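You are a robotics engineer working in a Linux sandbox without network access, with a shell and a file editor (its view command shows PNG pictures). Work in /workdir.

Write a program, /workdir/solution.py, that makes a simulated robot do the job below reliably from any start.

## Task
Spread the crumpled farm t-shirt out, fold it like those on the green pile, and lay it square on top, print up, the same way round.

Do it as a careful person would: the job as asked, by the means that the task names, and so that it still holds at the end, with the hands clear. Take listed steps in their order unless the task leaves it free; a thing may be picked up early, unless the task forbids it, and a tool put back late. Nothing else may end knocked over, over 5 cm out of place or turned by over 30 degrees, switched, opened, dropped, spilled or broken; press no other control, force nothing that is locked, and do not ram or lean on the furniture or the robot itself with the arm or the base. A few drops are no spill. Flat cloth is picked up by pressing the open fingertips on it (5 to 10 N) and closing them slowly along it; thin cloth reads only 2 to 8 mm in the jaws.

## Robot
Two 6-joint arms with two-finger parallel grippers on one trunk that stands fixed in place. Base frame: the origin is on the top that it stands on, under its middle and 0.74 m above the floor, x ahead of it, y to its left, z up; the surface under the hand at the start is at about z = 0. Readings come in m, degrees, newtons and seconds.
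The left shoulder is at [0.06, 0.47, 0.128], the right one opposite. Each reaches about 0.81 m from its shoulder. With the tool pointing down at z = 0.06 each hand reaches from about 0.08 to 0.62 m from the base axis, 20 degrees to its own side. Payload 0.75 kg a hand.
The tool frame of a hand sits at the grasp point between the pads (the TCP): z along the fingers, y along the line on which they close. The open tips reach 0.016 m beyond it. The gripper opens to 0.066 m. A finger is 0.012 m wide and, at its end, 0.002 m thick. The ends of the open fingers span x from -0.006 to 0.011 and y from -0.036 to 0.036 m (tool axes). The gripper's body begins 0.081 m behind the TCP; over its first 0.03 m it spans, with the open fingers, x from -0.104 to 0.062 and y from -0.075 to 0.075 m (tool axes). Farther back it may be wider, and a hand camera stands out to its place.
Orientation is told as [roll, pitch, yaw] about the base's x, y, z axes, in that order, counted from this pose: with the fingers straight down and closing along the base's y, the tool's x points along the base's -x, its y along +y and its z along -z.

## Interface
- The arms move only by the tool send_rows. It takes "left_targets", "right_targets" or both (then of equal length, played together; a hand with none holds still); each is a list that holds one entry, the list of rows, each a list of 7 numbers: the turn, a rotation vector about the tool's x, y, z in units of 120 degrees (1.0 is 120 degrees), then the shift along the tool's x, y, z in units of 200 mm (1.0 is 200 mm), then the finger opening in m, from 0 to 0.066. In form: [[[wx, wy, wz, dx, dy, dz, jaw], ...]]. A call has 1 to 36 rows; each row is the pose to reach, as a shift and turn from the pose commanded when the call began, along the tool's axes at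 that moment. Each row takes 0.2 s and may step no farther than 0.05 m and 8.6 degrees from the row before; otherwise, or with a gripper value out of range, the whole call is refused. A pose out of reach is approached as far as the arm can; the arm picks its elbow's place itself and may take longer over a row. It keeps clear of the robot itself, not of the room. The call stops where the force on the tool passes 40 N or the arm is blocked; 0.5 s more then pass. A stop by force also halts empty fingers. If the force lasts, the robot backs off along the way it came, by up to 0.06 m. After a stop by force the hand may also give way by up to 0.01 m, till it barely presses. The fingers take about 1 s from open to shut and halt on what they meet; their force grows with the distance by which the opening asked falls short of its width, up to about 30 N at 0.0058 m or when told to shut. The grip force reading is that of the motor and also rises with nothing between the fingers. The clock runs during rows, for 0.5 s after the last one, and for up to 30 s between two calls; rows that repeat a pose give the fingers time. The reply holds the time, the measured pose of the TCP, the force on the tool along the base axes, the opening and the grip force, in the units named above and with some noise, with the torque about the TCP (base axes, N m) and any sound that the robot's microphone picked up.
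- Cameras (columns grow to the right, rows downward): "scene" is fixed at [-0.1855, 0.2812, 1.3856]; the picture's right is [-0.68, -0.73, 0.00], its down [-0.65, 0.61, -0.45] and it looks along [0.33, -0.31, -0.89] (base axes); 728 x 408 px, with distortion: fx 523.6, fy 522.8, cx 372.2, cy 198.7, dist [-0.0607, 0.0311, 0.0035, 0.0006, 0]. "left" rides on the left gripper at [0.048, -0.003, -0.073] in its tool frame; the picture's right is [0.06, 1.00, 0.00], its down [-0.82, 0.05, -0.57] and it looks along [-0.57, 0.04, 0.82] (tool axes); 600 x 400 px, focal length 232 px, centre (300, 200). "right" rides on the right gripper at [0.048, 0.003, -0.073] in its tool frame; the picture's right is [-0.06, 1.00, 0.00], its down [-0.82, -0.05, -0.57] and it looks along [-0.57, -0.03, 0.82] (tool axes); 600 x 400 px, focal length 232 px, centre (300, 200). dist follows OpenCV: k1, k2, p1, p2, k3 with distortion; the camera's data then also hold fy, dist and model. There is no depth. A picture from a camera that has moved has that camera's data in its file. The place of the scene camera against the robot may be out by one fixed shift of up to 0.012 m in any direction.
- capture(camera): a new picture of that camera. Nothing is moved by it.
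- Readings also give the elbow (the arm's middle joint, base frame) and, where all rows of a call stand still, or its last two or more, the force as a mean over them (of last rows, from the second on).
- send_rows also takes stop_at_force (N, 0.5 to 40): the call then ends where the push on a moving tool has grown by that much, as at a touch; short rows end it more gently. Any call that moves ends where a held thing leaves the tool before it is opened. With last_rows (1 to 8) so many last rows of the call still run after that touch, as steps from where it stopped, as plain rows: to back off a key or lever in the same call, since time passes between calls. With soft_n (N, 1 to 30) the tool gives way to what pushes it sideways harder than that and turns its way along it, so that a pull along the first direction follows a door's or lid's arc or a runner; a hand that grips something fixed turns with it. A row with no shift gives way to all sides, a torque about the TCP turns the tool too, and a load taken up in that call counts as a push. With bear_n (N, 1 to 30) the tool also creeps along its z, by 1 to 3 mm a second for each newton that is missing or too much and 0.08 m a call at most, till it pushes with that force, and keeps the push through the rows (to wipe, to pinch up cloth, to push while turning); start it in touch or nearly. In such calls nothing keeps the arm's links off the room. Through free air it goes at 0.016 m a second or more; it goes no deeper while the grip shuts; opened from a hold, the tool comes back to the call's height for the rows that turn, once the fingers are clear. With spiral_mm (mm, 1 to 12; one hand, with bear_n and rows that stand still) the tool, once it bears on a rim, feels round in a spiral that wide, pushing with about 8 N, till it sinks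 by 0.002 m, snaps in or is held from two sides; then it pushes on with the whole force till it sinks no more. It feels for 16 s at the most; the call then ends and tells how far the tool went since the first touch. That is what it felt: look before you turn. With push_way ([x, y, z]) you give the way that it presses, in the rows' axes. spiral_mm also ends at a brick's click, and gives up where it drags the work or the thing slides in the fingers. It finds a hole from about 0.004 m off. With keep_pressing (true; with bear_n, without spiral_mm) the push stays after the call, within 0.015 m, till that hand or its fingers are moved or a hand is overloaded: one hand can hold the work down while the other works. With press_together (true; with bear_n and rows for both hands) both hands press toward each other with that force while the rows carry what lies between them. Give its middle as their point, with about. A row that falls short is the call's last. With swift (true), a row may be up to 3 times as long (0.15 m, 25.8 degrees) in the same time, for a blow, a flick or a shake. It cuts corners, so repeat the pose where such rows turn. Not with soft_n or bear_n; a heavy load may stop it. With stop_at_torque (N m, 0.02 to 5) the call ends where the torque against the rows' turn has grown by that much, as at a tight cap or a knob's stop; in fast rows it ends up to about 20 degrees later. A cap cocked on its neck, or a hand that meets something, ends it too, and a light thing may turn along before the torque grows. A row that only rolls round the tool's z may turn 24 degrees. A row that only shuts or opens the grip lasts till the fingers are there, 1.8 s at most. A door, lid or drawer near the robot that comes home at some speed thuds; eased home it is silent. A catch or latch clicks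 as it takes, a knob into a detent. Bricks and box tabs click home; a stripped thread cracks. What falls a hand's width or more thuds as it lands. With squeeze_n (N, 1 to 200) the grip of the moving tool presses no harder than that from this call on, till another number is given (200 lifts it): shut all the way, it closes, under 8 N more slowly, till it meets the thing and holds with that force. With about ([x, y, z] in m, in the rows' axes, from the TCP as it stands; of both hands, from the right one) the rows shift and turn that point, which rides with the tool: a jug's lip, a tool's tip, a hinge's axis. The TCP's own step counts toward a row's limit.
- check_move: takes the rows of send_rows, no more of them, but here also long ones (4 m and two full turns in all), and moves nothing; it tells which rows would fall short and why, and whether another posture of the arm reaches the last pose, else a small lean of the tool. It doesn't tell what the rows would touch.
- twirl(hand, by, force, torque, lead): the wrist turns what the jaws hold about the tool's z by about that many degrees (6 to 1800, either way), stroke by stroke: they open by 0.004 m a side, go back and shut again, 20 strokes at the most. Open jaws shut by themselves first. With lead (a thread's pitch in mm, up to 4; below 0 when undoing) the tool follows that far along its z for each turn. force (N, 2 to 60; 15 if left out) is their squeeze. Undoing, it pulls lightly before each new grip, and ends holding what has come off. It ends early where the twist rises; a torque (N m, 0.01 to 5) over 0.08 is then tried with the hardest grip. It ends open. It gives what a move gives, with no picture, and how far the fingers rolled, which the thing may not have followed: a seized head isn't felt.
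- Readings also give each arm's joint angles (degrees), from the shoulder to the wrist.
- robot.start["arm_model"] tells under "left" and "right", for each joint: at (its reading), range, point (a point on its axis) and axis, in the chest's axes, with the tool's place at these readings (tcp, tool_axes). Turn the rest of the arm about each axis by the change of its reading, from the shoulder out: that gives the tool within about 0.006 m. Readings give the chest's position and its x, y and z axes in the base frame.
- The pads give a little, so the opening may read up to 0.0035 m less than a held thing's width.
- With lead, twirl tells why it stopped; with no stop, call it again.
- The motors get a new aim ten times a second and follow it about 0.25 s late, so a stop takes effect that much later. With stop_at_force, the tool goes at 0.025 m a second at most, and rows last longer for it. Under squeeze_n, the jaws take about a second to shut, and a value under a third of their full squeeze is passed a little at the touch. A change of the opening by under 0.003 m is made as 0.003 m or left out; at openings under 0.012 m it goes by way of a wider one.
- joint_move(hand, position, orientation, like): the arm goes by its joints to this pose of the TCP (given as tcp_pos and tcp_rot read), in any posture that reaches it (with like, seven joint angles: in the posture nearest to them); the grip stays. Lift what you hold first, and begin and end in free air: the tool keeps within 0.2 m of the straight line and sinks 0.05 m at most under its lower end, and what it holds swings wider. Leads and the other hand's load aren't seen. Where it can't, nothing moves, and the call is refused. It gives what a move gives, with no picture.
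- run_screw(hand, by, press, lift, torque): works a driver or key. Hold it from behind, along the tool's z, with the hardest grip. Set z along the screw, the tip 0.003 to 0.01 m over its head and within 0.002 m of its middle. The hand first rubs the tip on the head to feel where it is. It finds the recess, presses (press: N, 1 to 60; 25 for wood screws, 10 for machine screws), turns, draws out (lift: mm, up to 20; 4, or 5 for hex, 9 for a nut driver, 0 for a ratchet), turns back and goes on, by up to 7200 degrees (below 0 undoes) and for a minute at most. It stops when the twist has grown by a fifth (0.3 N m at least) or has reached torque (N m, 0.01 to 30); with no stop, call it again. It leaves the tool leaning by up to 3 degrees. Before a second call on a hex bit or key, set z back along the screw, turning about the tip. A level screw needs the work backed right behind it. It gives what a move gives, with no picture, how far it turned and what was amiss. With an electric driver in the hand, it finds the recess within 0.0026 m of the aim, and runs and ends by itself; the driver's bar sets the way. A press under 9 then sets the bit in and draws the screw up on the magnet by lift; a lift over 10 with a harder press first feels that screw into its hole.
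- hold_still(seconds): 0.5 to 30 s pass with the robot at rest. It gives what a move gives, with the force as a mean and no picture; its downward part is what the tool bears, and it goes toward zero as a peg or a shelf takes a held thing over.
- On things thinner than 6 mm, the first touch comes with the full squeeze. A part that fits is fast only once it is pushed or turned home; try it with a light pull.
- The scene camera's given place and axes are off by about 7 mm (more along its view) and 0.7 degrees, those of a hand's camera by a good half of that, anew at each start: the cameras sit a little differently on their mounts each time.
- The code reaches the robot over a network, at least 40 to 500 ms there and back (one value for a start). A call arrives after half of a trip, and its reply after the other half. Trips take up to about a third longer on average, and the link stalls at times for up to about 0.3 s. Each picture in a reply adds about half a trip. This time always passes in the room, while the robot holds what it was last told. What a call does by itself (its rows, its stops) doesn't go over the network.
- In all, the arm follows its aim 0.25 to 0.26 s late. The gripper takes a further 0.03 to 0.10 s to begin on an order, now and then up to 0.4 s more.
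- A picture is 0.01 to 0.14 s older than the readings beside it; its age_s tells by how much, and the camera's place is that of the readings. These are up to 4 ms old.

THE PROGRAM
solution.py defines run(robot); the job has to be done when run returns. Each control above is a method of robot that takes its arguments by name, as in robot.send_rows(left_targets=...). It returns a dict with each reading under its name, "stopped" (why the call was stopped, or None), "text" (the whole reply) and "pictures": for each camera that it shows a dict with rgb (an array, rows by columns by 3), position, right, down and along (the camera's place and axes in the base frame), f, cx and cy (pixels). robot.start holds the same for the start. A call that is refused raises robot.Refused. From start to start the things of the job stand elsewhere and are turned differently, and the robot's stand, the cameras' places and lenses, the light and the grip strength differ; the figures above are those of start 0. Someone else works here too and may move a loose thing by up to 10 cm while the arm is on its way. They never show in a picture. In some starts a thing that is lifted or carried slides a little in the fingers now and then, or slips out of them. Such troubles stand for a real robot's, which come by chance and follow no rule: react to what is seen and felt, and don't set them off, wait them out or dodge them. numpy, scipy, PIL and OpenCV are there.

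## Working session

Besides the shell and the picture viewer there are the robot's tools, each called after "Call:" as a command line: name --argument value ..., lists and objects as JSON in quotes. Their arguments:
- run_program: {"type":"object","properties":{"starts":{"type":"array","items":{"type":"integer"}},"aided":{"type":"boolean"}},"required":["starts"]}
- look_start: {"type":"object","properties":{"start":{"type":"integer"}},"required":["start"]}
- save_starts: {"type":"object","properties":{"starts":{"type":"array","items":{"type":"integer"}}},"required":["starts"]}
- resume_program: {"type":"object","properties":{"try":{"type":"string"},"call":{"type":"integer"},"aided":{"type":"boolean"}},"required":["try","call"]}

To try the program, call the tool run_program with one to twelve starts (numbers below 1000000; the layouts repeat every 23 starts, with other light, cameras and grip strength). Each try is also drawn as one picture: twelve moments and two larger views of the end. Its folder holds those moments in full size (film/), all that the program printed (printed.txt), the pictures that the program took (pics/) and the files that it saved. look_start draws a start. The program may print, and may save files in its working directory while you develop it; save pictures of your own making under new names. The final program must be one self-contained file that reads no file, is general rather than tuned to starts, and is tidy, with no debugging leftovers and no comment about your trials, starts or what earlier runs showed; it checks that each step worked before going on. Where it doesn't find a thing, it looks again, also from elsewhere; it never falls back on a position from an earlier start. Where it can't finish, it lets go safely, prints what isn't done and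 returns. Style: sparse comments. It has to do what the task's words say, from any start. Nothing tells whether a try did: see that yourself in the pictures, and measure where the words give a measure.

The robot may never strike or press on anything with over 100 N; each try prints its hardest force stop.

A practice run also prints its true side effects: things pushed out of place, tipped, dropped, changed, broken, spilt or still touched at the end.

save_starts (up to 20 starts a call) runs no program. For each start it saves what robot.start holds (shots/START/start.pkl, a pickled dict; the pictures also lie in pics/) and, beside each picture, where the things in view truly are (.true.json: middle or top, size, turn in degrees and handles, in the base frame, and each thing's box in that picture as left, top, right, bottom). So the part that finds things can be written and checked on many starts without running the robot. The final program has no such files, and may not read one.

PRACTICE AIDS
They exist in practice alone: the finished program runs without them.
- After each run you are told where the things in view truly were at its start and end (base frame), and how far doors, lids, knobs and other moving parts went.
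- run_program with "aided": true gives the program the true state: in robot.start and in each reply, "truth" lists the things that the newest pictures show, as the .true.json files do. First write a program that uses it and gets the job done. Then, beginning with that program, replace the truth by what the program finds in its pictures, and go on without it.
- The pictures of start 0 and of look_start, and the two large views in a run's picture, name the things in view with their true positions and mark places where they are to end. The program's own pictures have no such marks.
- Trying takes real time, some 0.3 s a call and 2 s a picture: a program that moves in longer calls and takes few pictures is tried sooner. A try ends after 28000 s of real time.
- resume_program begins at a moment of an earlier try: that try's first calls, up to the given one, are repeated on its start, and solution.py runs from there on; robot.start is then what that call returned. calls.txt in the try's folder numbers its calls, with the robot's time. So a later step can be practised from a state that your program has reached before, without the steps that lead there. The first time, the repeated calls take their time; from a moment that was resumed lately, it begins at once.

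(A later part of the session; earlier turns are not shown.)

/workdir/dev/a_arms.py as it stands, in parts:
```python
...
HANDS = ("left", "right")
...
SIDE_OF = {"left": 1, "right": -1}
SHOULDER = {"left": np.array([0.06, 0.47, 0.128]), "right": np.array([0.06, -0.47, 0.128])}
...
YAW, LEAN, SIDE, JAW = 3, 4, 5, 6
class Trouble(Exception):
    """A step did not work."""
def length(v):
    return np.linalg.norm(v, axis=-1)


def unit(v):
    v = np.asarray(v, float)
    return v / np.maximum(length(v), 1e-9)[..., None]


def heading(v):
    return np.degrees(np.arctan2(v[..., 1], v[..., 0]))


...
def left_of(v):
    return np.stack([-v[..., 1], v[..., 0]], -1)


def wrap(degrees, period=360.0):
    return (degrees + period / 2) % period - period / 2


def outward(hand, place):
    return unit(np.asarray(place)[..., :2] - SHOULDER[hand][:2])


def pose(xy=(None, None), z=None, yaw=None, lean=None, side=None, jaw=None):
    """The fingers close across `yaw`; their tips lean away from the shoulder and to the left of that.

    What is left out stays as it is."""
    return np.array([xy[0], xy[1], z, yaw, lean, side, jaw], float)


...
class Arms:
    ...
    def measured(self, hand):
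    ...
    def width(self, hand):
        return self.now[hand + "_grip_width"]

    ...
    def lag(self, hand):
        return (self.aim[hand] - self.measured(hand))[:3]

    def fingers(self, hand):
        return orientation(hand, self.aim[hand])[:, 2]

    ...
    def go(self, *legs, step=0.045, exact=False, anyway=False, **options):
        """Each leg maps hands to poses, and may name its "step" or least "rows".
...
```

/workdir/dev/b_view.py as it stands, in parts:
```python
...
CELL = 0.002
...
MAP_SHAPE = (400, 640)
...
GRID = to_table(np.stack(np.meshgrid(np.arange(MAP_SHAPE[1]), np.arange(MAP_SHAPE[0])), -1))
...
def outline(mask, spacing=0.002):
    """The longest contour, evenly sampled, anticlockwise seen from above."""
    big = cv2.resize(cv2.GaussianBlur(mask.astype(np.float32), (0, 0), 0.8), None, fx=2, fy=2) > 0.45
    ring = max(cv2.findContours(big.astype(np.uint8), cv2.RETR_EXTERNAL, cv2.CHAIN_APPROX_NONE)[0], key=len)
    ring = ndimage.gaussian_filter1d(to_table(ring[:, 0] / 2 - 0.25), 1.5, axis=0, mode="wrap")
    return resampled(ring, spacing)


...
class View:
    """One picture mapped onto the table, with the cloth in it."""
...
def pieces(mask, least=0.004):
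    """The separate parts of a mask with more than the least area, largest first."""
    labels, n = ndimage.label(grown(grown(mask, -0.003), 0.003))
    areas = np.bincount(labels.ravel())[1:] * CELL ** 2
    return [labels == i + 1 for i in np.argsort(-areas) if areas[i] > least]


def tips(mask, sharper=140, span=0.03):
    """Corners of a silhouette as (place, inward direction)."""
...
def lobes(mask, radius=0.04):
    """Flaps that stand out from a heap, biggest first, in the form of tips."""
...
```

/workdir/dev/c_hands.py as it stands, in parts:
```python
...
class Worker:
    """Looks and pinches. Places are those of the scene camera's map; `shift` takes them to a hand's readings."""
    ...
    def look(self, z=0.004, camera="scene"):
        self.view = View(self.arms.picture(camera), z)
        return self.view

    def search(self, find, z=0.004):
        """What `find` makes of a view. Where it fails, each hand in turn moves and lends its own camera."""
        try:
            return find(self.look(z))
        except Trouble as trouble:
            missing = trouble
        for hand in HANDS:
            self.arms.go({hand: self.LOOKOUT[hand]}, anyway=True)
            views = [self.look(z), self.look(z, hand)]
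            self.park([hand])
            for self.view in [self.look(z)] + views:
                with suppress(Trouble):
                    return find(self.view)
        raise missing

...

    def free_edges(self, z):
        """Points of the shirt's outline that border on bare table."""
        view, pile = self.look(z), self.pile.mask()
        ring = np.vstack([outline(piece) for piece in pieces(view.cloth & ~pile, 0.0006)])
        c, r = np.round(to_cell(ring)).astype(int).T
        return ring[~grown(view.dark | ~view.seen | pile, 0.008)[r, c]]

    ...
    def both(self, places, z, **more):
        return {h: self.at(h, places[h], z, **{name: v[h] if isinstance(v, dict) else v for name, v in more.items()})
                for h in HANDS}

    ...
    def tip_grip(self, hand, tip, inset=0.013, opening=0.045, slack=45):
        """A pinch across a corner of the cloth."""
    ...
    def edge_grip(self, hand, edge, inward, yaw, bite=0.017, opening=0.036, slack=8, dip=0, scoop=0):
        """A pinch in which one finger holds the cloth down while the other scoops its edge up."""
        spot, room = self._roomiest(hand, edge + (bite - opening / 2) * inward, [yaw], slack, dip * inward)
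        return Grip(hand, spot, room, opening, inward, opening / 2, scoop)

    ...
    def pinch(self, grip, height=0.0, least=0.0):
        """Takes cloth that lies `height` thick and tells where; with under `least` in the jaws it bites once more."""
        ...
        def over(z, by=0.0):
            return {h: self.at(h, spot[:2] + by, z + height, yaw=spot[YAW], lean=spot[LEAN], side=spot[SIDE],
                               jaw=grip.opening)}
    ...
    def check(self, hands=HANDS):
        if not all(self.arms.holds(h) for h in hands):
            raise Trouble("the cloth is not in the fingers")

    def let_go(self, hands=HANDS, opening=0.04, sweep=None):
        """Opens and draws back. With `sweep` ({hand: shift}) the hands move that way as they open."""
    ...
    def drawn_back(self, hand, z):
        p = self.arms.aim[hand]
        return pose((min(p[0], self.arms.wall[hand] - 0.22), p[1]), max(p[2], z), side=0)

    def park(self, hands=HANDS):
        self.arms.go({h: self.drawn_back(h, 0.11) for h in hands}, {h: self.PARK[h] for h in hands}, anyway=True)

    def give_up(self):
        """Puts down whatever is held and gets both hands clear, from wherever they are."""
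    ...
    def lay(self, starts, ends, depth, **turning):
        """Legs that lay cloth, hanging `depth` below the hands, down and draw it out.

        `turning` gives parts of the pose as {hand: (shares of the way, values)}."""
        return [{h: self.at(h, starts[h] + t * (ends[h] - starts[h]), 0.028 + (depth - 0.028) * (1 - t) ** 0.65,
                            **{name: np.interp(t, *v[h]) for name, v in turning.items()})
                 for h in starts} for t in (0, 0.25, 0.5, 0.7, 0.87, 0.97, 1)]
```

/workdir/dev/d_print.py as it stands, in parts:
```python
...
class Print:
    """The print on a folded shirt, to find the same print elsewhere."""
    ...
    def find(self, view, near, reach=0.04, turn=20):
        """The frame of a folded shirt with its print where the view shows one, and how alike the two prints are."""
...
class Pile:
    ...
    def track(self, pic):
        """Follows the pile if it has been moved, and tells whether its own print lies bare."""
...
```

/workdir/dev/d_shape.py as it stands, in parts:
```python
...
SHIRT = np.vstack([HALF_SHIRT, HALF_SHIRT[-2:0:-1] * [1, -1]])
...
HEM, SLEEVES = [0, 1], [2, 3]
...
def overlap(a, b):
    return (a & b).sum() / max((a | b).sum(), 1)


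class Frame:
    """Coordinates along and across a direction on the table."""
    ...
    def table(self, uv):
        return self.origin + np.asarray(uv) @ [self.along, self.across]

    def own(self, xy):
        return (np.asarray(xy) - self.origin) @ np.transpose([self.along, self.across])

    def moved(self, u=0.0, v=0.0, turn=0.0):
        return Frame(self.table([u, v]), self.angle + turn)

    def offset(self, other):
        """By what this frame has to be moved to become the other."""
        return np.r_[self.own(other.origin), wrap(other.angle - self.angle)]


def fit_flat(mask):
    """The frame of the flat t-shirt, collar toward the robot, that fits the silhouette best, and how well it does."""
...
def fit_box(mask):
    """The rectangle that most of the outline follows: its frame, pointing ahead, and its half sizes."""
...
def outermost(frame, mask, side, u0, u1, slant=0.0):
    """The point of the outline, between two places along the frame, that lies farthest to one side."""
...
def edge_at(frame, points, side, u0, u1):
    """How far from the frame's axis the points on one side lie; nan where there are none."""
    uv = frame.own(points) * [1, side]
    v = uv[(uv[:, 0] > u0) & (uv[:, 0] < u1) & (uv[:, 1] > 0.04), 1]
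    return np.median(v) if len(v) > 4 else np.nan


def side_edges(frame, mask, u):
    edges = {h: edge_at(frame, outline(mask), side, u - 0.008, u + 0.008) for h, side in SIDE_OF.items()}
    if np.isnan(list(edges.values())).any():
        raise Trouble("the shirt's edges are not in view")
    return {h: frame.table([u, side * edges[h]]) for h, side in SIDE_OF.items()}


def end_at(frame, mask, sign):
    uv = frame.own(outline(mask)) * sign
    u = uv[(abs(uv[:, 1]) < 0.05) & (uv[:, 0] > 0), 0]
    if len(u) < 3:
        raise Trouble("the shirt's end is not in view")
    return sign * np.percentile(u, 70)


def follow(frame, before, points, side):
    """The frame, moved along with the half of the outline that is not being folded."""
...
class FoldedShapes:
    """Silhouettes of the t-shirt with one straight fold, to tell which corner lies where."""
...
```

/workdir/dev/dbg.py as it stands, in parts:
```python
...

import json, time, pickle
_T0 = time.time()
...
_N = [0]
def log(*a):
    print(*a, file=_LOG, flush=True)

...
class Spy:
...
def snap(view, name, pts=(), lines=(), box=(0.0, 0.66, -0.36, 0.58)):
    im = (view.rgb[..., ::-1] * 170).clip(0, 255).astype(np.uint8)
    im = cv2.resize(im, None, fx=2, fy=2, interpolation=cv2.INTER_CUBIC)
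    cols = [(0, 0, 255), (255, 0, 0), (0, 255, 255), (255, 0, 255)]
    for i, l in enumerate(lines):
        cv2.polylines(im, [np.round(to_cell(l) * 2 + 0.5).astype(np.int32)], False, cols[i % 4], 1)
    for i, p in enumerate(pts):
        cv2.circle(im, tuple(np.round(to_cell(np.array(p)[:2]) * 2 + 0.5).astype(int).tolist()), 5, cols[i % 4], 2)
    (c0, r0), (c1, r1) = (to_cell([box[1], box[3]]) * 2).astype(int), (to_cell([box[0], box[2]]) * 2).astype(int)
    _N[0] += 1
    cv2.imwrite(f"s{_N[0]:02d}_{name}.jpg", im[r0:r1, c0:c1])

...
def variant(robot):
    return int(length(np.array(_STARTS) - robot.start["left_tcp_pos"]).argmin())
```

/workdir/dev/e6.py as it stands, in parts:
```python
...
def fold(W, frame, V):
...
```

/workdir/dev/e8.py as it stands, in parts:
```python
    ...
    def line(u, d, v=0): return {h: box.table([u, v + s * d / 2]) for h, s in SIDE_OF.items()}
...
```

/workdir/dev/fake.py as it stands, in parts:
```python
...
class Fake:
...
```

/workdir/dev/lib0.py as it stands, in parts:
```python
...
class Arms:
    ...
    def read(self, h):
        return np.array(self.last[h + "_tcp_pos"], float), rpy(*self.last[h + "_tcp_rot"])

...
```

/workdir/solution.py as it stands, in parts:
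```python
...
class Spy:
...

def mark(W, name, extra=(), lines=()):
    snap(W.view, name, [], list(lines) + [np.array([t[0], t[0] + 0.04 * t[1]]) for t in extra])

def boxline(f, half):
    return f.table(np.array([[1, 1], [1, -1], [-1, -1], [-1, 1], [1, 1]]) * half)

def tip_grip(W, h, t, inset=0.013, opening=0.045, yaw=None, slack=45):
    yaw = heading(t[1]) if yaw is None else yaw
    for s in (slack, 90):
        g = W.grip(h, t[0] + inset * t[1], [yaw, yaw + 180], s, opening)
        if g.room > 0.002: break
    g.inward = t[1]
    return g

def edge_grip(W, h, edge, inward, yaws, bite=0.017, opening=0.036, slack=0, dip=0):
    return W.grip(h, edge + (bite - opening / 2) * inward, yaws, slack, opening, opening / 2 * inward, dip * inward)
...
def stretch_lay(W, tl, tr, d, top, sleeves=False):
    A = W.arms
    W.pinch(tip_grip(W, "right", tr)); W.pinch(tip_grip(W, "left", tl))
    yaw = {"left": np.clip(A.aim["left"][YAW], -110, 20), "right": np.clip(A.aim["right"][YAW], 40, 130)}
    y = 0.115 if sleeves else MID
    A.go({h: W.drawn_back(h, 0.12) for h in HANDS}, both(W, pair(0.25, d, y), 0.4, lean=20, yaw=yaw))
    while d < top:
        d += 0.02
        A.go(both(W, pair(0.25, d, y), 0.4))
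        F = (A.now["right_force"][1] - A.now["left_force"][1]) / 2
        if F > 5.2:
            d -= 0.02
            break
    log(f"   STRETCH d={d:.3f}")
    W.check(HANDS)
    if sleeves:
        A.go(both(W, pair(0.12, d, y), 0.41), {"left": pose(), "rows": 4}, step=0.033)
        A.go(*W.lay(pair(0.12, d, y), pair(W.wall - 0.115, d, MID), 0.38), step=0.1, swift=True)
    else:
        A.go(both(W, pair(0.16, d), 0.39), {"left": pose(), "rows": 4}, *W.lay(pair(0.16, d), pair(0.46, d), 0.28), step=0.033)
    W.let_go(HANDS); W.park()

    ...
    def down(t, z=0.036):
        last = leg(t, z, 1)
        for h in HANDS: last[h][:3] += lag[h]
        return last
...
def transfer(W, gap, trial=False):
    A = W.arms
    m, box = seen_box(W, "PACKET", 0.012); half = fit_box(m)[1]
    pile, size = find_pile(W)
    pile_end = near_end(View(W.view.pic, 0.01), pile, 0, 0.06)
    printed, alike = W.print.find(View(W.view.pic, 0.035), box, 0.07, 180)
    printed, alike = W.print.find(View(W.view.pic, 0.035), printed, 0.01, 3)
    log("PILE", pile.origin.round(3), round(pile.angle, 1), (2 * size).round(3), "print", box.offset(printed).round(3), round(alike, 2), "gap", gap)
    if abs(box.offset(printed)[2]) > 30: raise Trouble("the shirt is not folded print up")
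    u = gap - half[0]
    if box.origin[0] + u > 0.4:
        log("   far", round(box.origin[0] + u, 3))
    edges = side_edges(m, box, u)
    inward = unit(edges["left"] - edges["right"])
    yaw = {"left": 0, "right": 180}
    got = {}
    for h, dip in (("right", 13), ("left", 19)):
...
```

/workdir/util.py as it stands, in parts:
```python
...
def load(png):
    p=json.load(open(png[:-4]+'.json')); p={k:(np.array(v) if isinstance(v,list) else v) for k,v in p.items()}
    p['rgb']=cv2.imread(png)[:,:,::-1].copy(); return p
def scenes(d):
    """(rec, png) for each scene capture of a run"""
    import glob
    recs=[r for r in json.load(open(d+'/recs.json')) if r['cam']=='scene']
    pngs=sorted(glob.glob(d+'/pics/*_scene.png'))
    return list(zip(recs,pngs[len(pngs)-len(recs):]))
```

```bash
cd /workdir && python3 - <<'EOF'
c=open('dev/c_hands.py').read()
old=c[c.index("    def search(self"):c.index("    def free_edges(")]
new='''    def search(self, find):
        """What `find` makes of the view. Where it fails, each hand in turn moves and lends its own camera."""
        try:
            return find(self.view)
        except Trouble as trouble:
            missing, z = trouble, self.view.z
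        for hand in HANDS:
            self.arms.go({hand: self.LOOKOUT[hand]}, anyway=True)
            views = [self.look(z), self.look(z, hand)]
            self.park([hand])
            for view in [self.look(z)] + views:
                with suppress(Trouble):
                    self.view = view
                    return find(view)
        raise missing

    def shirt(self, z=0.004):
        """The silhouette of the shirt on the table."""
        def beside_pile(view):
            found = pieces(view.cloth & ~self.pile.mask())
            if not found:
                raise Trouble("the shirt is not in view")
            return found[0]
        self.pile.track(self.look(z).pic)
        return self.search(beside_pile)

'''
open('dev/c_hands.py','w').write(c.replace(old,new))
EOF
cat > dev/f_job.py <<'EOF'


WORK_Y = 0.135
STRIP_HALF = 0.079
FOLD_TRAVEL = 0.48
CARRY_GRIP = 0.05
ATTEMPTS, LAST_START = 7, 2200


def pair(x, apart, y=WORK_Y):
    return {h: np.array([x, y + side * apart / 2]) for h, side in SIDE_OF.items()}


def stretch_and_lay(worker, left, right, apart, widest, sleeves=False):
    """Lifts the shirt by two corners, pulls it taut between them and lays it down."""
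    arms = worker.arms
    worker.pinch(worker.tip_grip("right", right))
    worker.pinch(worker.tip_grip("left", left))
    yaw = {"left": np.clip(arms.aim["left"][YAW], -110, 20), "right": np.clip(arms.aim["right"][YAW], 40, 130)}
    y = 0.115 if sleeves else WORK_Y
    arms.go({h: worker.drawn_back(h, 0.12) for h in HANDS}, worker.both(pair(0.25, apart, y), 0.4, lean=20, yaw=yaw))
    while apart < widest:
        arms.go(worker.both(pair(0.25, apart + 0.02, y), 0.4))
        if (arms.now["right_force"][1] - arms.now["left_force"][1]) / 2 > 5.2:
            break
        apart += 0.02
    worker.check()
    rest = {"left": pose(), "rows": 4}
    if sleeves:
        arms.go(worker.both(pair(0.12, apart, y), 0.41), rest, step=0.033)
        arms.go(*worker.lay(pair(0.12, apart, y), pair(worker.wall - 0.115, apart), 0.38), step=0.1, swift=True)
    else:
        arms.go(worker.both(pair(0.16, apart), 0.39), rest, *worker.lay(pair(0.16, apart), pair(0.46, apart), 0.28),
                step=0.033)
    worker.let_go()
    worker.park()


def lay_by_hem(worker, left, right):
    """Hangs the shirt from the corners of its hem and lays it out with the collar toward the robot."""
    arms, across = worker.arms, unit(left - right)
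    for h, corner in (("right", right), ("left", left)):
        worker.pinch(worker.edge_grip(h, corner - 0.016 * left_of(across), -SIDE_OF[h] * across, heading(across) + 90,
                                      bite=0.019, opening=0.038))
    apart, rolled = 0.306, {"left": -90, "right": 90}
    near, far = pair(0.065, apart), pair(min(worker.wall, 0.6) - 0.112, apart)
    arms.go({h: pose(z=0.12) for h in HANDS}, worker.both(pair(0.25, apart - 0.02), 0.475, lean=20, side=0, yaw=rolled))
    arms.go(worker.both(near, 0.475), {"left": pose(), "rows": 4}, step=0.033)
    worker.check()
    arms.go(*worker.lay(near, far, 0.41, yaw={h: ([0.87, 1], [rolled[h], 0.1 * rolled[h]]) for h in HANDS}),
            step=0.11, swift=True)
    worker.let_go(HANDS, 0.03, {h: [0, 0.02 * side] for h, side in SIDE_OF.items()})
    worker.park()


def draw_out(worker, grip, height=0.0):
    """Hangs the shirt from one hand, lays it in a line and opens it by the two ends of that line."""
    h, start, end = "left", np.array([0.35, 0.52]), np.array([0.35, -0.02])
    worker.pinch(grip, height)
    lift = [worker.drawn_back(h, 0.15), worker.at(h, (0.33, 0.33), 0.45, lean=30, yaw=-40)]
    if length(grip.xy - worker.pile.frame.origin) < 0.25:
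        # Straight up, so that the cloth peels off the pile and does not drag it.
        lift = [worker.at(h, grip.xy + [0, 0.035], 0.3, lean=50), worker.at(h, (0.28, 0.02), 0.47, lean=55),
                worker.at(h, (0.33, 0.33), 0.52, lean=45, yaw=-40)]
    worker.arms.go(*[{h: p} for p in lift], {h: worker.at(h, start, 0.58, lean=60)}, {h: pose(), "rows": 5},
                   *worker.lay({h: start}, {h: end}, 0.48, lean={h: ([0, 1], [50, 0])}), step=0.042)
    worker.let_go([h])
    worker.park()
    ends = sorted(tips(worker.shirt()), key=lambda tip: length(tip[0] - end))
    if len(ends) < 2:
        raise Trouble("no corners show")
    mark(worker, "line", [ends[-1], ends[0]])  # DBG
    stretch_and_lay(worker, ends[-1], ends[0], min(length(ends[-1][0] - ends[0][0]) - 0.01, 0.48), 0.53)


def fetch(worker, grip):
    """Brings the shirt to where the left hand reaches it."""
    worker.pinch(grip)
    worker.arms.go({"right": worker.drawn_back("right", 0.42)}, {"right": worker.at("right", (0.36, -0.05), 0.42)},
                   {"right": worker.at("right", (0.36, 0.1), 0.04)})
    worker.let_go(["right"])
    worker.park()


def take_off_pile(worker):
    pile = worker.pile
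    for place in ([0.06, 0.055], pile.print.place, [-0.06, 0.05]):
        view = worker.look(0.05)
        if pile.track(view.pic) or pieces(view.cloth & ~pile.mask(), 0.015):
            return
        spot = pile.frame.table(place), -pile.frame.across
        worker.attempt(draw_out, worker.tip_grip("left", spot, inset=0, slack=16), 0.05)


def steps_from_flat(mask, frame, fit, print_up, patience):
    """What would better a shirt that lies open, and corners to hang it from; None where it is ready to fold."""
    uv = frame.own(outline(mask))
    middle = uv[abs(uv[:, 1]) < 0.1, 0]
    body = np.percentile(middle, 90) - np.percentile(middle, 30)
    ends = [outermost(frame, mask, side, 0.27, 0.39) for side in (-1, 1)]
    sleeves = [(frame.table(end), -side * frame.across) for end, side in zip(ends, (-1, 1))]
    log("   FLAT", body.round(3), np.round(ends, 3).tolist())  # DBG
    if print_up:
        return [], sleeves
    if patience < -3 or (fit > 0.86 and body > 0.395 and min(abs(end[1]) for end in ends) > 0.183 + 0.012 * patience):
        return None
    return [(stretch_and_lay, *sleeves, min(0.43, length(ends[0] - ends[1]) + 0.01), 0.465, True)], sleeves


def steps_from_folded(mask, corners, clear, print_up):
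    """What would open a shirt that lies folded over once, and corners to hang it from."""
    ring, found = outline(mask), tips(mask, 140) or tips(mask, 175)
    near = [min(found, key=lambda tip: length(tip[0] - corner)) for corner in corners]
    for i in HEM:
        if length(near[i][0] - corners[i]) > 0.025:
            near[i] = ring[length(ring - corners[i]).argmin()], unit(GRID[mask].mean(0) - corners[i])
    error = np.array([length(tip[0] - corner) for tip, corner in zip(near, corners)])
    edge = np.linspace(near[0][0], near[1][0], 9)
    straight = cKDTree(ring).query(edge)[0].max() < 0.025 and 0.25 < length(edge[0] - edge[-1]) < 0.35
    log("err", np.round(error, 3), straight)  # DBG
    hem, sleeves = (sorted([near[i] for i in two], key=lambda tip: -tip[0][1]) for two in (HEM, SLEEVES))
    steps, holds = [], [near[i] for i in SLEEVES + HEM if clear[i] and error[i] < 0.03]
    if clear[HEM].all() and error[HEM].max() < 0.05 and straight:
        steps.append((lay_by_hem, hem[0][0], hem[1][0]))
    if clear[SLEEVES].all() and error[SLEEVES].max() < 0.07:
        if print_up and not steps:
            # It would end print up; hanging it from the left sleeve turns it over.
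            return [], sleeves[:1] + holds
        steps.append((stretch_and_lay, *sleeves, 0.43, 0.465, True))
    return steps, holds


def spread(worker, shapes):
    """Gets the shirt flat, print down and collar toward the robot, and returns its frame."""
    before, stuck = np.zeros(MAP_SHAPE, bool), 0
    for count in range(12):
        mask = worker.shirt()
        stuck = stuck + 1 if overlap(mask, before) > 0.9 else 0
        before = mask
        print_up = (worker.view.orange & mask).sum() > 30
        frame, fit = fit_flat(mask)
        likeness, corners, clear = shapes.fit(mask)
        log("state", round(fit, 2), round(frame.angle), round(likeness, 2), clear, (worker.view.orange & mask).sum(), stuck)  # DBG
        if worker.arms.now["clock"] > V["abort"]: raise SystemError  # DBG
        plan = [], []
        if fit > 0.77 and abs(wrap(frame.angle - 180)) < 20:
            mark(worker, "flat", [], [frame.table(np.vstack([SHIRT, SHIRT[:1]]))])  # DBG
            plan = steps_from_flat(mask, frame, fit, print_up, min(3 - count, 0))
            if plan is None:
                return frame
        elif likeness > 0.82:
            plan = steps_from_folded(mask, corners, clear, print_up)
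        if fit <= 0.77: mark(worker, "laid" if likeness > 0.82 else "heap", plan[1][:1] or lobes(mask)[:1])  # DBG
        steps, holds = plan
        holds = holds + lobes(mask) + tips(mask, 160)
        for step, hand in ((draw_out, "left"), (fetch, "right")):
            if len(steps) <= stuck:
                steps += [(step, grip) for grip in (worker.tip_grip(hand, tip) for tip in holds) if grip.room > 0]
        if not steps:
            raise Trouble("the shirt lies out of reach")
        worker.attempt(*steps[stuck % len(steps)])
    raise Trouble("the shirt is not spread out")


def turn_over(worker, grip, end):
    """Carries a flap in an arc to `end`, and keeps hold of it."""
    h = grip.hand
    worker.pinch(grip)
    way, reach = unit(end - grip.xy), length(end - grip.xy)
    first = grip.pose[LEAN:JAW] @ [outward(h, grip.pose), left_of(outward(h, grip.pose))]
    legs = []
    for angle in np.radians(np.arange(30, 181, 30)):
        t = (1 - np.cos(angle)) / 2
        legs.append({h: worker.at(h, grip.xy + t * reach * way, 0.02 + 0.014 * t + 0.38 * reach * np.sin(angle),
                                  toward=(1 - t) * first - t * 40 * way)})
    worker.arms.go(*legs, step=0.03)
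    worker.check([h])


def leave_flap(worker, inward):
    worker.let_go(["left"], 0.026, {"left": 0.016 * inward})
    worker.park(["left"])


def fold_sleeve(worker, frame, side, mask):
    inward, before, half = -side * frame.across, outline(mask), STRIP_HALF
    u, v = outermost(frame, mask, side, 0.27, 0.37) * [1, side]
    log("   sleeve", side, round(u, 3), round(v, 3))  # DBG
    if v < half + 0.02:
        return
    other = edge_at(frame, before, -side, 0.25, 0.38)
    if side < 0 and other > 0:
        half += np.clip(0.6 * (half + 0.006 - other), -0.006, 0.012)
    # The fold's loop takes up cloth; a crumpled sleeve is stiffer and pulls the fold farther in.
    end = 2 * half - v + 0.048 + 0.01 * side + 0.02 * (side > 0 and v < 0.222)
    grip = worker.tip_grip("left", (frame.table([u, side * v]), inward), inset=0.009, opening=0.034, slack=16)
    turn_over(worker, grip, frame.table([u + 0.012, side * np.fmax(end, 0.03 - other)]))
    points = worker.free_edges(0.007)
    too_wide = edge_at(follow(frame, before, points, side), points, side, 0.27, 0.39) - half
    log("   too wide", round(too_wide, 3)); mark(worker, "held")  # DBG
    if too_wide > 0.006:
        p, by = worker.arms.aim["left"], min(1.8 * too_wide, 0.05) * inward
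        worker.arms.go(*[{"left": pose(p[:2] + t * by, z)} for t, z in ((0.3, 0.06), (1, 0.055), (1, p[2]))], step=0.02)
    leave_flap(worker, inward)


def fold_hem(worker, frame, side, mask):
    inward, corner = -side * frame.across, outermost(frame, mask, side, -0.03, 0.08, -0.6)
    log("   hem", side, corner.round(3))  # DBG
    if abs(corner[1]) < STRIP_HALF + 0.009:
        return
    grip = worker.edge_grip("left", frame.table(corner) + 0.012 * inward, frame.along, frame.angle - 270, slack=24)
    turn_over(worker, grip, frame.table([0.01 - 0.012 * side, side * (STRIP_HALF - 0.044 + 0.012 * side)]))
    leave_flap(worker, inward)


def tuck_in(worker, frame, side, uv, edge):
    """Folds what sticks out at `uv` in over the strip's edge."""
    inward = -side * frame.across
    grip = worker.tip_grip("left", (frame.table(uv), inward), inset=0.009, opening=0.034, slack=16)
    turn_over(worker, grip, frame.table([uv[0], side * min(2 * edge - abs(uv[1]) + 0.009, edge - 0.028)]))
    leave_flap(worker, inward)


def fold_sides(worker, frame):
    """Folds both sides in, which leaves a strip."""
    mask = worker.shirt(0.007)
    for side in (1, -1):
        for step in (fold_sleeve, fold_hem, tuck_in):
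            widest = outermost(frame, mask, side, -0.03, 0.42)
            if step is not tuck_in:
                worker.attempt(step, frame, side, mask)
            elif abs(widest[1]) > STRIP_HALF + 0.032:
                log("   rest", side, widest.round(3))  # DBG
                worker.attempt(step, frame, side, widest, STRIP_HALF)
            else:
                continue
            before, mask = outline(mask), worker.shirt(0.007)
            frame = follow(frame, before, outline(mask), side)
            profile(step.__name__, frame, outline(mask), side); mark(worker, "fold", [], guide(frame))  # DBG
    for side in (1, -1):
        strip, half = fit_box(mask)
        widest = outermost(strip, mask, side, -half[0] - 0.02, half[0] + 0.02)
        if abs(widest[1]) > max(half[1] + 0.017, STRIP_HALF + 0.02):
            log("   rest2", side, widest.round(3), half.round(3))  # DBG
            worker.attempt(tuck_in, strip, side, widest, half[1])
            mask = worker.shirt(0.007)
    strip, half = fit_box(mask)
    log("STRIP", strip.origin.round(3), round(strip.angle, 1), (2 * half).round(3)); mark(worker, "strip", [], [boxline(strip, half)])  # DBG
    if not (0.19 < half[0] < 0.235 and 0.062 < half[1] < 0.1 and abs(strip.angle) < 20):
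        raise Trouble("the sides are not folded in")
    return strip, mask


def fold_in_half(worker, strip, mask):
    """Swings the collar end over onto the hem end, briskly, so that the sleeves stay in."""
    arms = worker.arms
    neck, hem = end_at(strip, mask, -1), end_at(strip, mask, 1)
    edges = side_edges(strip, mask, neck + 0.042)
    arms.go({"left": worker.at("left", edges["left"] + [0.08, 0.14], 0.15, yaw=-100, lean=0),
             "right": worker.at("right", edges["right"] + [0.05, -0.02], 0.13, yaw=100, lean=10)})
    held = {}
    for h in ("right", "left"):
        inward = -SIDE_OF[h] * strip.across
        held[h] = worker.pinch(worker.edge_grip(h, edges[h], inward, strip.angle + 180, bite=0.018, dip=4), 0.006)
        worker.shift[h] = arms.measured(h)[:2] - held[h]
        if h == "right":
            pitch = np.degrees(np.arcsin(arms.fingers(h)[:2] @ strip.along))
            arms.go({h: worker.at(h, arms.aim[h][:2] - worker.shift[h] - 0.005 * inward, arms.aim[h][2] + 0.005,
                                  26 * inward + 0.85 * pitch * strip.along)})
    start = strip.own((held["left"] + held["right"]) / 2)
    end = np.array([2 * neck + FOLD_TRAVEL - start[0], strip.own(sum(side_edges(strip, mask, hem - 0.06).values()) / 2)[1]])
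    back = np.clip(strip.table([neck + FOLD_TRAVEL, 0])[0] - (worker.wall - 0.052), 0, 0.06)
    apart = length(held["left"] - held["right"]) + 0.026
    yaws = {h: arms.aim[h][YAW] for h in HANDS}

    def leg(t, z, rolled):
        poses = {}
        for h, side in SIDE_OF.items():
            poses[h] = worker.at(h, strip.table(start + t * (end - start) + [-back, side * apart / 2]), z,
                                 toward=-side * 32 * strip.across + 18 * t * strip.along,
                                 yaw=yaws[h] + rolled * (strip.angle - yaws[h]))
            poses[h][2] += (0.012 if z < 0.05 else 0.03) * length(poses[h][:2] - SHOULDER[h][:2])
        return poses
    arms.go(leg(0, 0.028, 0), step=0.03)
    worker.check()
    arc = (0.12, 0.09), (0.35, 0.135), (0.64, 0.128), (0.86, 0.09), (0.95, 0.055)
    arms.go(*[leg(t, z, 0.09 + 0.1 * i) for i, (t, z) in enumerate(arc)], step=0.138, swift=True)
    arms.go(leg(0.97, 0.048, 1))
    arms.go({h: p + np.r_[arms.lag(h).clip(-0.012, 0.012) * [1, 1, 0.5], 0, 0, 0, 0]
             for h, p in leg(1, 0.036, 1).items()}, step=0.02)
    worker.check()
    worker.let_go(HANDS, 0.03, {h: 0.022 * side * strip.across for h, side in SIDE_OF.items()})
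    worker.park()


class Packet:
    """The folded shirt on the table, measured against the pile."""

    def __init__(self, worker):
        pile = worker.pile
        self.mask = worker.shirt(0.012)
        self.frame, self.half = fit_box(self.mask)
        top = View(worker.view.pic, 0.035)
        printed, likeness = pile.print.find(top, self.frame)
        self.print = Print(top, self.frame)
        _, aside, turned = self.frame.offset(printed)
        uv = self.frame.own(outline(self.mask))
        beyond = np.r_[abs(uv[:, 1]).max(), -uv[:, 0].min(), uv[:, 0].max() - 0.007] - self.half[[1, 0, 0]]
        log("PACKET", self.frame.origin.round(3), round(self.frame.angle, 1), (2 * self.half).round(3), "beyond", beyond.round(3), "print", self.frame.offset(printed).round(3), round(likeness, 2), "fill", round(self.mask.sum() * CELL ** 2 / (4 * self.half.prod()), 2)); mark(worker, "packet", [], [boxline(self.frame, self.half)])  # DBG
        if likeness < 0.6 or abs(self.half - pile.half).max() > 0.025:
            raise Trouble("the shirt is not folded print up")
        self.faults = [fault for fault, found in (
            ("it is not of the pile's size", abs(2 * (self.half - pile.half) - 0.003).max() > 0.018),
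            ("something sticks out of it", beyond.max() > 0.014),
            ("it is not square", self.mask.sum() * CELL ** 2 < 0.95 * 4 * self.half.prod() or abs(turned + 4) > 10),
            ("its collar is not in the middle", abs(aside) > 0.019),
            ("it is not smooth", likeness < 0.87)) if found]


def carry_to_pile(worker, packet):
    """Takes the packet by both sides near its fold, slides it up to the pile and lifts it over, steering by its print."""
    arms, pile, box = worker.arms, worker.pile, packet.frame
    edges = side_edges(box, packet.mask, CARRY_GRIP - packet.half[0])
    yaws, held = {"left": 0, "right": 180}, {}
    for h in ("right", "left"):
        grip = worker.edge_grip(h, edges[h], -SIDE_OF[h] * box.across, box.angle + yaws[h], V["bite"], V["bite"] + 0.018, dip=16, scoop=V["scoop"])
        held[h] = worker.pinch(grip, 0.016, least=0.0038)
    apart = length(held["left"] - held["right"]) + 0.014
    pitches = {h: np.degrees(np.arcsin(arms.fingers(h)[:2] @ box.along)) for h in HANDS}
    taken = np.r_[box.own((held["left"] + held["right"]) / 2), 0]
    hold = taken.copy()
    log("   HELD", round(apart, 3), {h: round(pitches[h]) for h in HANDS}, [round(arms.width(h), 4) for h in HANDS])  # DBG

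    def leg(frame, z, on_way):
        """The hands for the packet at `frame`; they lean more toward the pile's far side the farther on their way."""
        poses = {}
        for h, leans, last_pitch, sag in (("left", (26, 40), -8, 0.019), ("right", (-24, -5), -26, 0.006)):
            more = on_way * (last_pitch - pitches[h])
            place = frame.moved(*hold).table([-0.012 * np.radians(more), SIDE_OF[h] * apart / 2])
            toward = (pitches[h] + more) * frame.along - np.interp(on_way, [0, 0.6], leans) * frame.across
            poses[h] = worker.at(h, place, z + sag * (z > 0.05), toward=toward, yaw=frame.angle + yaws[h])
        return poses

    def steer(frame, z):
        worker.check()
        seen, likeness = packet.print.find(worker.look(z), frame, 0.03, 15)
        log("   SEEN", frame.offset(seen).round(3), round(likeness, 2), "hold", (hold - taken).round(3)); mark(worker, V["names"].pop(0), [], [boxline(pile.frame, pile.half), boxline(frame, packet.half)])  # DBG
        if likeness > 0.55:
            seen = Frame(seen.origin, frame.angle + 0.6 * (seen.angle - frame.angle))
            hold[:] = taken + (seen.offset(frame.moved(*hold)) - taken).clip([-0.03, -0.025, -14], [0.03, 0.025, 14])

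    V["names"] = ["slid", "short", "near", "there"]  # DBG
    beside = pile.frame.moved(0.21, pile.half[1] + packet.half[1] + 0.03)
    arms.go(leg(box, 0.04, 0), leg(beside, 0.046, 0.25), step=0.025)
    steer(beside, 0.04)
    pile.track(worker.view.pic)
    goal = pile.frame.moved(turn=-2)
    # High enough that the trailing cloth does not pull the pile along.
    hop = leg(beside.moved(-0.02, -0.02), 0.128, 0.5), leg(goal.moved(0.065, 0.006), 0.128, 0.9), {**leg(goal.moved(0.026, 0.006), 0.08, 1), "rows": 2}
    arms.go(*hop, step=0.135 if V["swift"] else 0.045, swift=V["swift"])
    steer(goal.moved(0.026, 0.006), 0.077)
    arms.go(leg(goal.moved(0.02), 0.088, 1), leg(goal.moved(0.008), 0.08, 1), step=0.015)
    steer(goal.moved(0.008), 0.077)
    arms.go(leg(goal, 0.068, 0.9), step=0.015)
    steer(goal, 0.077)  # DBG
    worker.check()
    worker.let_go(HANDS, 0.038, {"left": 0.028 * goal.across, "right": -0.02 * goal.across + 0.004 * goal.along})
    arms.go({h: pose(arms.aim[h][:2] + by, 0.16) for h, by in (("left", [0.06, 0.06]), ("right", [0.1, 0]))}, anyway=True)
    worker.park()


def faults_on_pile(worker, packet):
    pile = worker.pile
    seen, likeness = packet.print.find(worker.look(0.077), pile.frame, 0.03, 15)
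    mark(worker, "done", [], [boxline(pile.frame, pile.half)])  # DBG
    off = pile.frame.offset(seen)
    cloth = pieces(View(worker.view.pic, 0.06).cloth)
    uv = pile.frame.own(np.vstack([outline(piece) for piece in cloth]))
    far, near, aside = np.r_[uv[:, 0].max(), -uv[:, 0].min(), abs(uv[:, 1]).max()] - pile.half[[0, 0, 1]]
    log("DONE", off.round(3), round(likeness, 2), "far near aside", np.round([far, near, aside], 3))  # DBG
    return [fault for fault, found in (
        ("it is not square on the pile", (abs(off) > [0.013, 0.014, 9]).any() or far < 0),
        ("it sticks out over the pile", far > 0.026 or near > 0.017 or aside > 0.017),
        ("it is not smooth on the pile", likeness < 0.87)) if found]


def fold_and_stack(worker, shapes, last):
    """One go at the whole job; returns what is wrong with the outcome."""
    take_off_pile(worker)
    fold_in_half(worker, *fold_sides(worker, spread(worker, shapes)))
    packet = Packet(worker)
    log("FAULTS", packet.faults)  # DBG
    if packet.faults and not last:
        return packet.faults
    carry_to_pile(worker, packet)
    return packet.faults + faults_on_pile(worker, packet)


def run(robot):
    robot = Spy(robot); setup(robot)  # DBG
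    worker, shapes, faults = Worker(robot), FoldedShapes(), []
    for attempt in range(1, ATTEMPTS + 1):
        last = attempt == ATTEMPTS or worker.arms.now["clock"] > LAST_START
        try:
            if worker.pile is None:
                worker.park()
                worker.look()
                worker.pile = worker.search(Pile)
            faults = fold_and_stack(worker, shapes, last)
        except SystemError: return  # DBG
        except (Trouble, ValueError, IndexError) as trouble:
            log("TROUBLE", traceback.format_exc()[-700:])  # DBG
            faults = [str(trouble)]
            worker.give_up()
        log("ATTEMPT", attempt, worker.arms.now["clock"], faults)  # DBG
        if not faults or last:
            break
    print("Not done: " + "; ".join(faults) if faults else "The shirt lies folded on the pile.")
EOF
python3 - <<'EOF'
s=open('/workdir/dev/dbg.py').read()
s=s.replace("import json, time, pickle","import json, time, pickle, sys, traceback")
s=s.replace("\n_STARTS",'''
def mark(W, name, extra=(), lines=()):
    snap(W.view, name, [], list(lines) + [np.array([t[0], t[0] + 0.04 * t[1]]) for t in extra])

def boxline(f, half):
    return f.table(np.array([[1, 1], [1, -1], [-1, -1], [-1, 1], [1, 1]]) * half)

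def guide(frame):
    H = STRIP_HALF
    return [frame.table([[0, -H], [0.43, -H], [0.43, H], [0, H], [0, -H]])]

def profile(name, frame, points, side):
    log("   PROFILE", name, side, frame.origin.round(3), round(frame.angle, 1), ' '.join('%4.0f' % (1000 * edge_at(frame, points, side, u - 0.015, u + 0.015)) for u in (0.03, 0.1, 0.17, 0.22, 0.27, 0.32, 0.37)))

_STARTS''',1).replace('f"s{_N[0]:02d}_','f"s{_N[0]:03d}_')
open('/workdir/dev/dbg.py','w').write(s)
EOF
cat > dev/var.py <<'EOF'

V = dict(abort=9999, bite=0.034, scoop=14, swift=True)
def setup(robot):
    global ATTEMPTS, FOLD_TRAVEL, CARRY_GRIP
    k = variant(robot)
    ATTEMPTS = 1
    CARRY_GRIP = (0.038, 0.055)[k % 2]
    FOLD_TRAVEL = (0.475, 0.495)[k // 6]
    V.update(abort=260, bite=(0.034, 0.028, 0.034)[k // 2 % 3], scoop=14, swift=k // 2 % 3 != 2)
    log("variant", k, dict(g=CARRY_GRIP, L=FOLD_TRAVEL, bite=V["bite"], swift=V["swift"]))
EOF
cat > build.sh <<'EOF'
#!/bin/bash
# ./build.sh -> dev build; ./build.sh final -> tidy build
cd /workdir; P="dev/a_arms.py dev/b_view.py dev/d_shape.py dev/d_print.py dev/c_hands.py dev/f_job.py"
if [ "$1" = final ]; then cat $P | grep -v '# DBG' > solution.py; else cat $P dev/dbg.py dev/var.py > solution.py; fi
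EOF
python3 setvar.py 1 7 8 11 12 14 16 18 19 20 21 22; ./build.sh; python3 -m pyflakes solution.py 2>&1 | head
cat > dev/dry.py <<'EOF'
import sys,glob; sys.path.insert(0,'/workdir/dev'); sys.path.insert(0,'/workdir')
from fake import *
import util,time
def pics(d):
    return {r['n']:util.load(p) for r,p in util.scenes('/workdir/runs/'+d)}
def at(run,st,key,nth=0):
    L=open(f'/workdir/runs/{run}_start{st}/log.txt').read().split('\n')
    i=[k for k,l in enumerate(L) if l.startswith(key)][nth]
    return int([l for l in L[:i] if ' pic scene' in l][-1].split()[0][1:])
def setup(run,st):
    global P,f,W
    P=pics(f'{run}_start{st}')
    f=Fake(st); f.cur=P[min(P)]
    W=S.Worker(f); W.park(); W.look(); W.pile=W.search(S.Pile)
    return P,f,W
def stage(name,pic,fn):
    f.cur=pic; t=time.time(); c=f.r['clock']; print('==',name); S.log('==',name); r=None
    W.shift={h:np.zeros(2) for h in S.HANDS}
    try: r=fn()
    except S.Trouble as e: print('TROUBLE',e); W.give_up()
    print('   cpu',round(time.time()-t,1),'robot',round(f.r['clock']-c,1)); return r
EOF
cat > /tmp/t4.py <<'EOF'
import sys; sys.path.insert(0,'/workdir/dev')
from dry import *
for run,st in (('019',6),('019',2),('019',9),('019',15)):
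    P,f,W=setup(run,st)
    for g,L,sw in ((0.038,0.475,True),(0.055,0.495,False)):
        S.CARRY_GRIP=g; S.FOLD_TRAVEL=L; S.V['swift']=sw
        def half():
            m=W.shirt(0.007); S.fold_in_half(W,S.fit_box(m)[0],m)
        stage(f'half {st} {L}',P[at(run,st,'STRIP')],half)
        def tr():
            p=S.Packet(W); print(p.faults); S.carry_to_pile(W,p); f.cur=P[at(run,st,'   SEEN done')]; print(S.faults_on_pile(W,p))
        stage(f'carry {g}',P[at(run,st,'PACKET')],tr)
EOF
python3 /tmp/t4.py 2>&1 | cut -c1-170
```

```text
python3.13: No module named pyflakes
== half 6 0.475
t 23.4 rows 15 tight (0.005, 'left', 9, [0.13, 0.19, 0.03, -182.37, 3.84, -1.13, 0.0])
   cpu 0.8 robot 35.8
== carry 0.038
[]
t 67.6 rows 6 tight (0.005, 'left', 1, [0.37, 0.19, 0.04, -7.85, 15.99, -25.38, 0.0])
[]
   cpu 1.7 robot 55.0
== half 6 0.495
   cpu 0.9 robot 36.0
== carry 0.055
[]
[]
   cpu 1.6 robot 55.4
== half 2 0.475
   cpu 0.8 robot 36.0
== carry 0.038
[]
t 66.6 rows 15 tight (-0.002, 'left', 9, [0.39, 0.17, 0.04, 4.3, 20.96, -21.46, 0.0])
t 68.6 rows 6 tight (-0.005, 'left', 4, [0.39, 0.19, 0.04, 4.3, 20.96, -21.46, 0.0])
t 76.4 rows 15 tight (-0.001, 'left', 9, [0.39, 0.16, 0.04, 4.3, 21.06, -21.36, 0.0])
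['it is not square on the pile', 'it sticks out over the pile', 'it is not smooth on the pile']
   cpu 1.7 robot 55.0
== half 2 0.495
   cpu 0.8 robot 35.8
== carry 0.055
[]
t 157.4 rows 15 tight (0.004, 'left', 9, [0.41, 0.17, 0.04, 4.3, 20.33, -22.06, 0.0])
t 159.4 rows 6 tight (0.0, 'left', 4, [0.41, 0.19, 0.04, 4.3, 20.33, -22.06, 0.0])
t 167.2 rows 15 tight (0.004, 'left', 9, [0.41, 0.16, 0.04, 4.3, 20.44, -21.96, 0.0])
['it is not square on the pile', 'it sticks out over the pile', 'it is not smooth on the pile']
   cpu 1.6 robot 56.0
== half 9 0.475
   cpu 0.9 robot 35.6
== carry 0.038
[]
t 83.4 rows 6 tight (0.005, 'right', 5, [0.1, -0.35, 0.08, 179.08, -13.43, 29.9, 0.0])
['it sticks out over the pile']
   cpu 1.9 robot 54.6
== half 9 0.495
   cpu 0.9 robot 36.2
== carry 0.055
[]
['it sticks out over the pile']
   cpu 1.6 robot 55.8
== half 15 0.475
t 23.0 rows 15 tight (0.003, 'left', 9, [0.15, 0.2, 0.03, -182.05, 3.69, -1.54, 0.0])
   cpu 0.7 robot 36.0
== carry 0.038
[]
t 65.6 rows 15 tight (-0.0, 'left', 9, [0.38, 0.19, 0.04, -2.31, 17.91, -24.07, 0.0])
t 67.6 rows 6 tight (-0.002, 'left', 2, [0.38, 0.2, 0.04, -2.31, 17.91, -24.07, 0.0])
t 75.4 rows 15 tight (0.0, 'left', 9, [0.38, 0.18, 0.04, -2.31, 18.04, -23.97, 0.0])
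['it is not square on the pile', 'it sticks out over the pile']
   cpu 1.6 robot 55.0
== half 15 0.495
t 114.0 rows 15 tight (0.003, 'left', 9, [0.15, 0.2, 0.03, -182.05, 3.71, -1.49, 0.0])
   cpu 0.7 robot 36.0
== carry 0.055
[]
t 158.6 rows 6 tight (0.003, 'left', 4, [0.4, 0.21, 0.04, -2.31, 17.26, -24.54, 0.0])
['it is not square on the pile', 'it sticks out over the pile']
   cpu 1.6 robot 56.0
```

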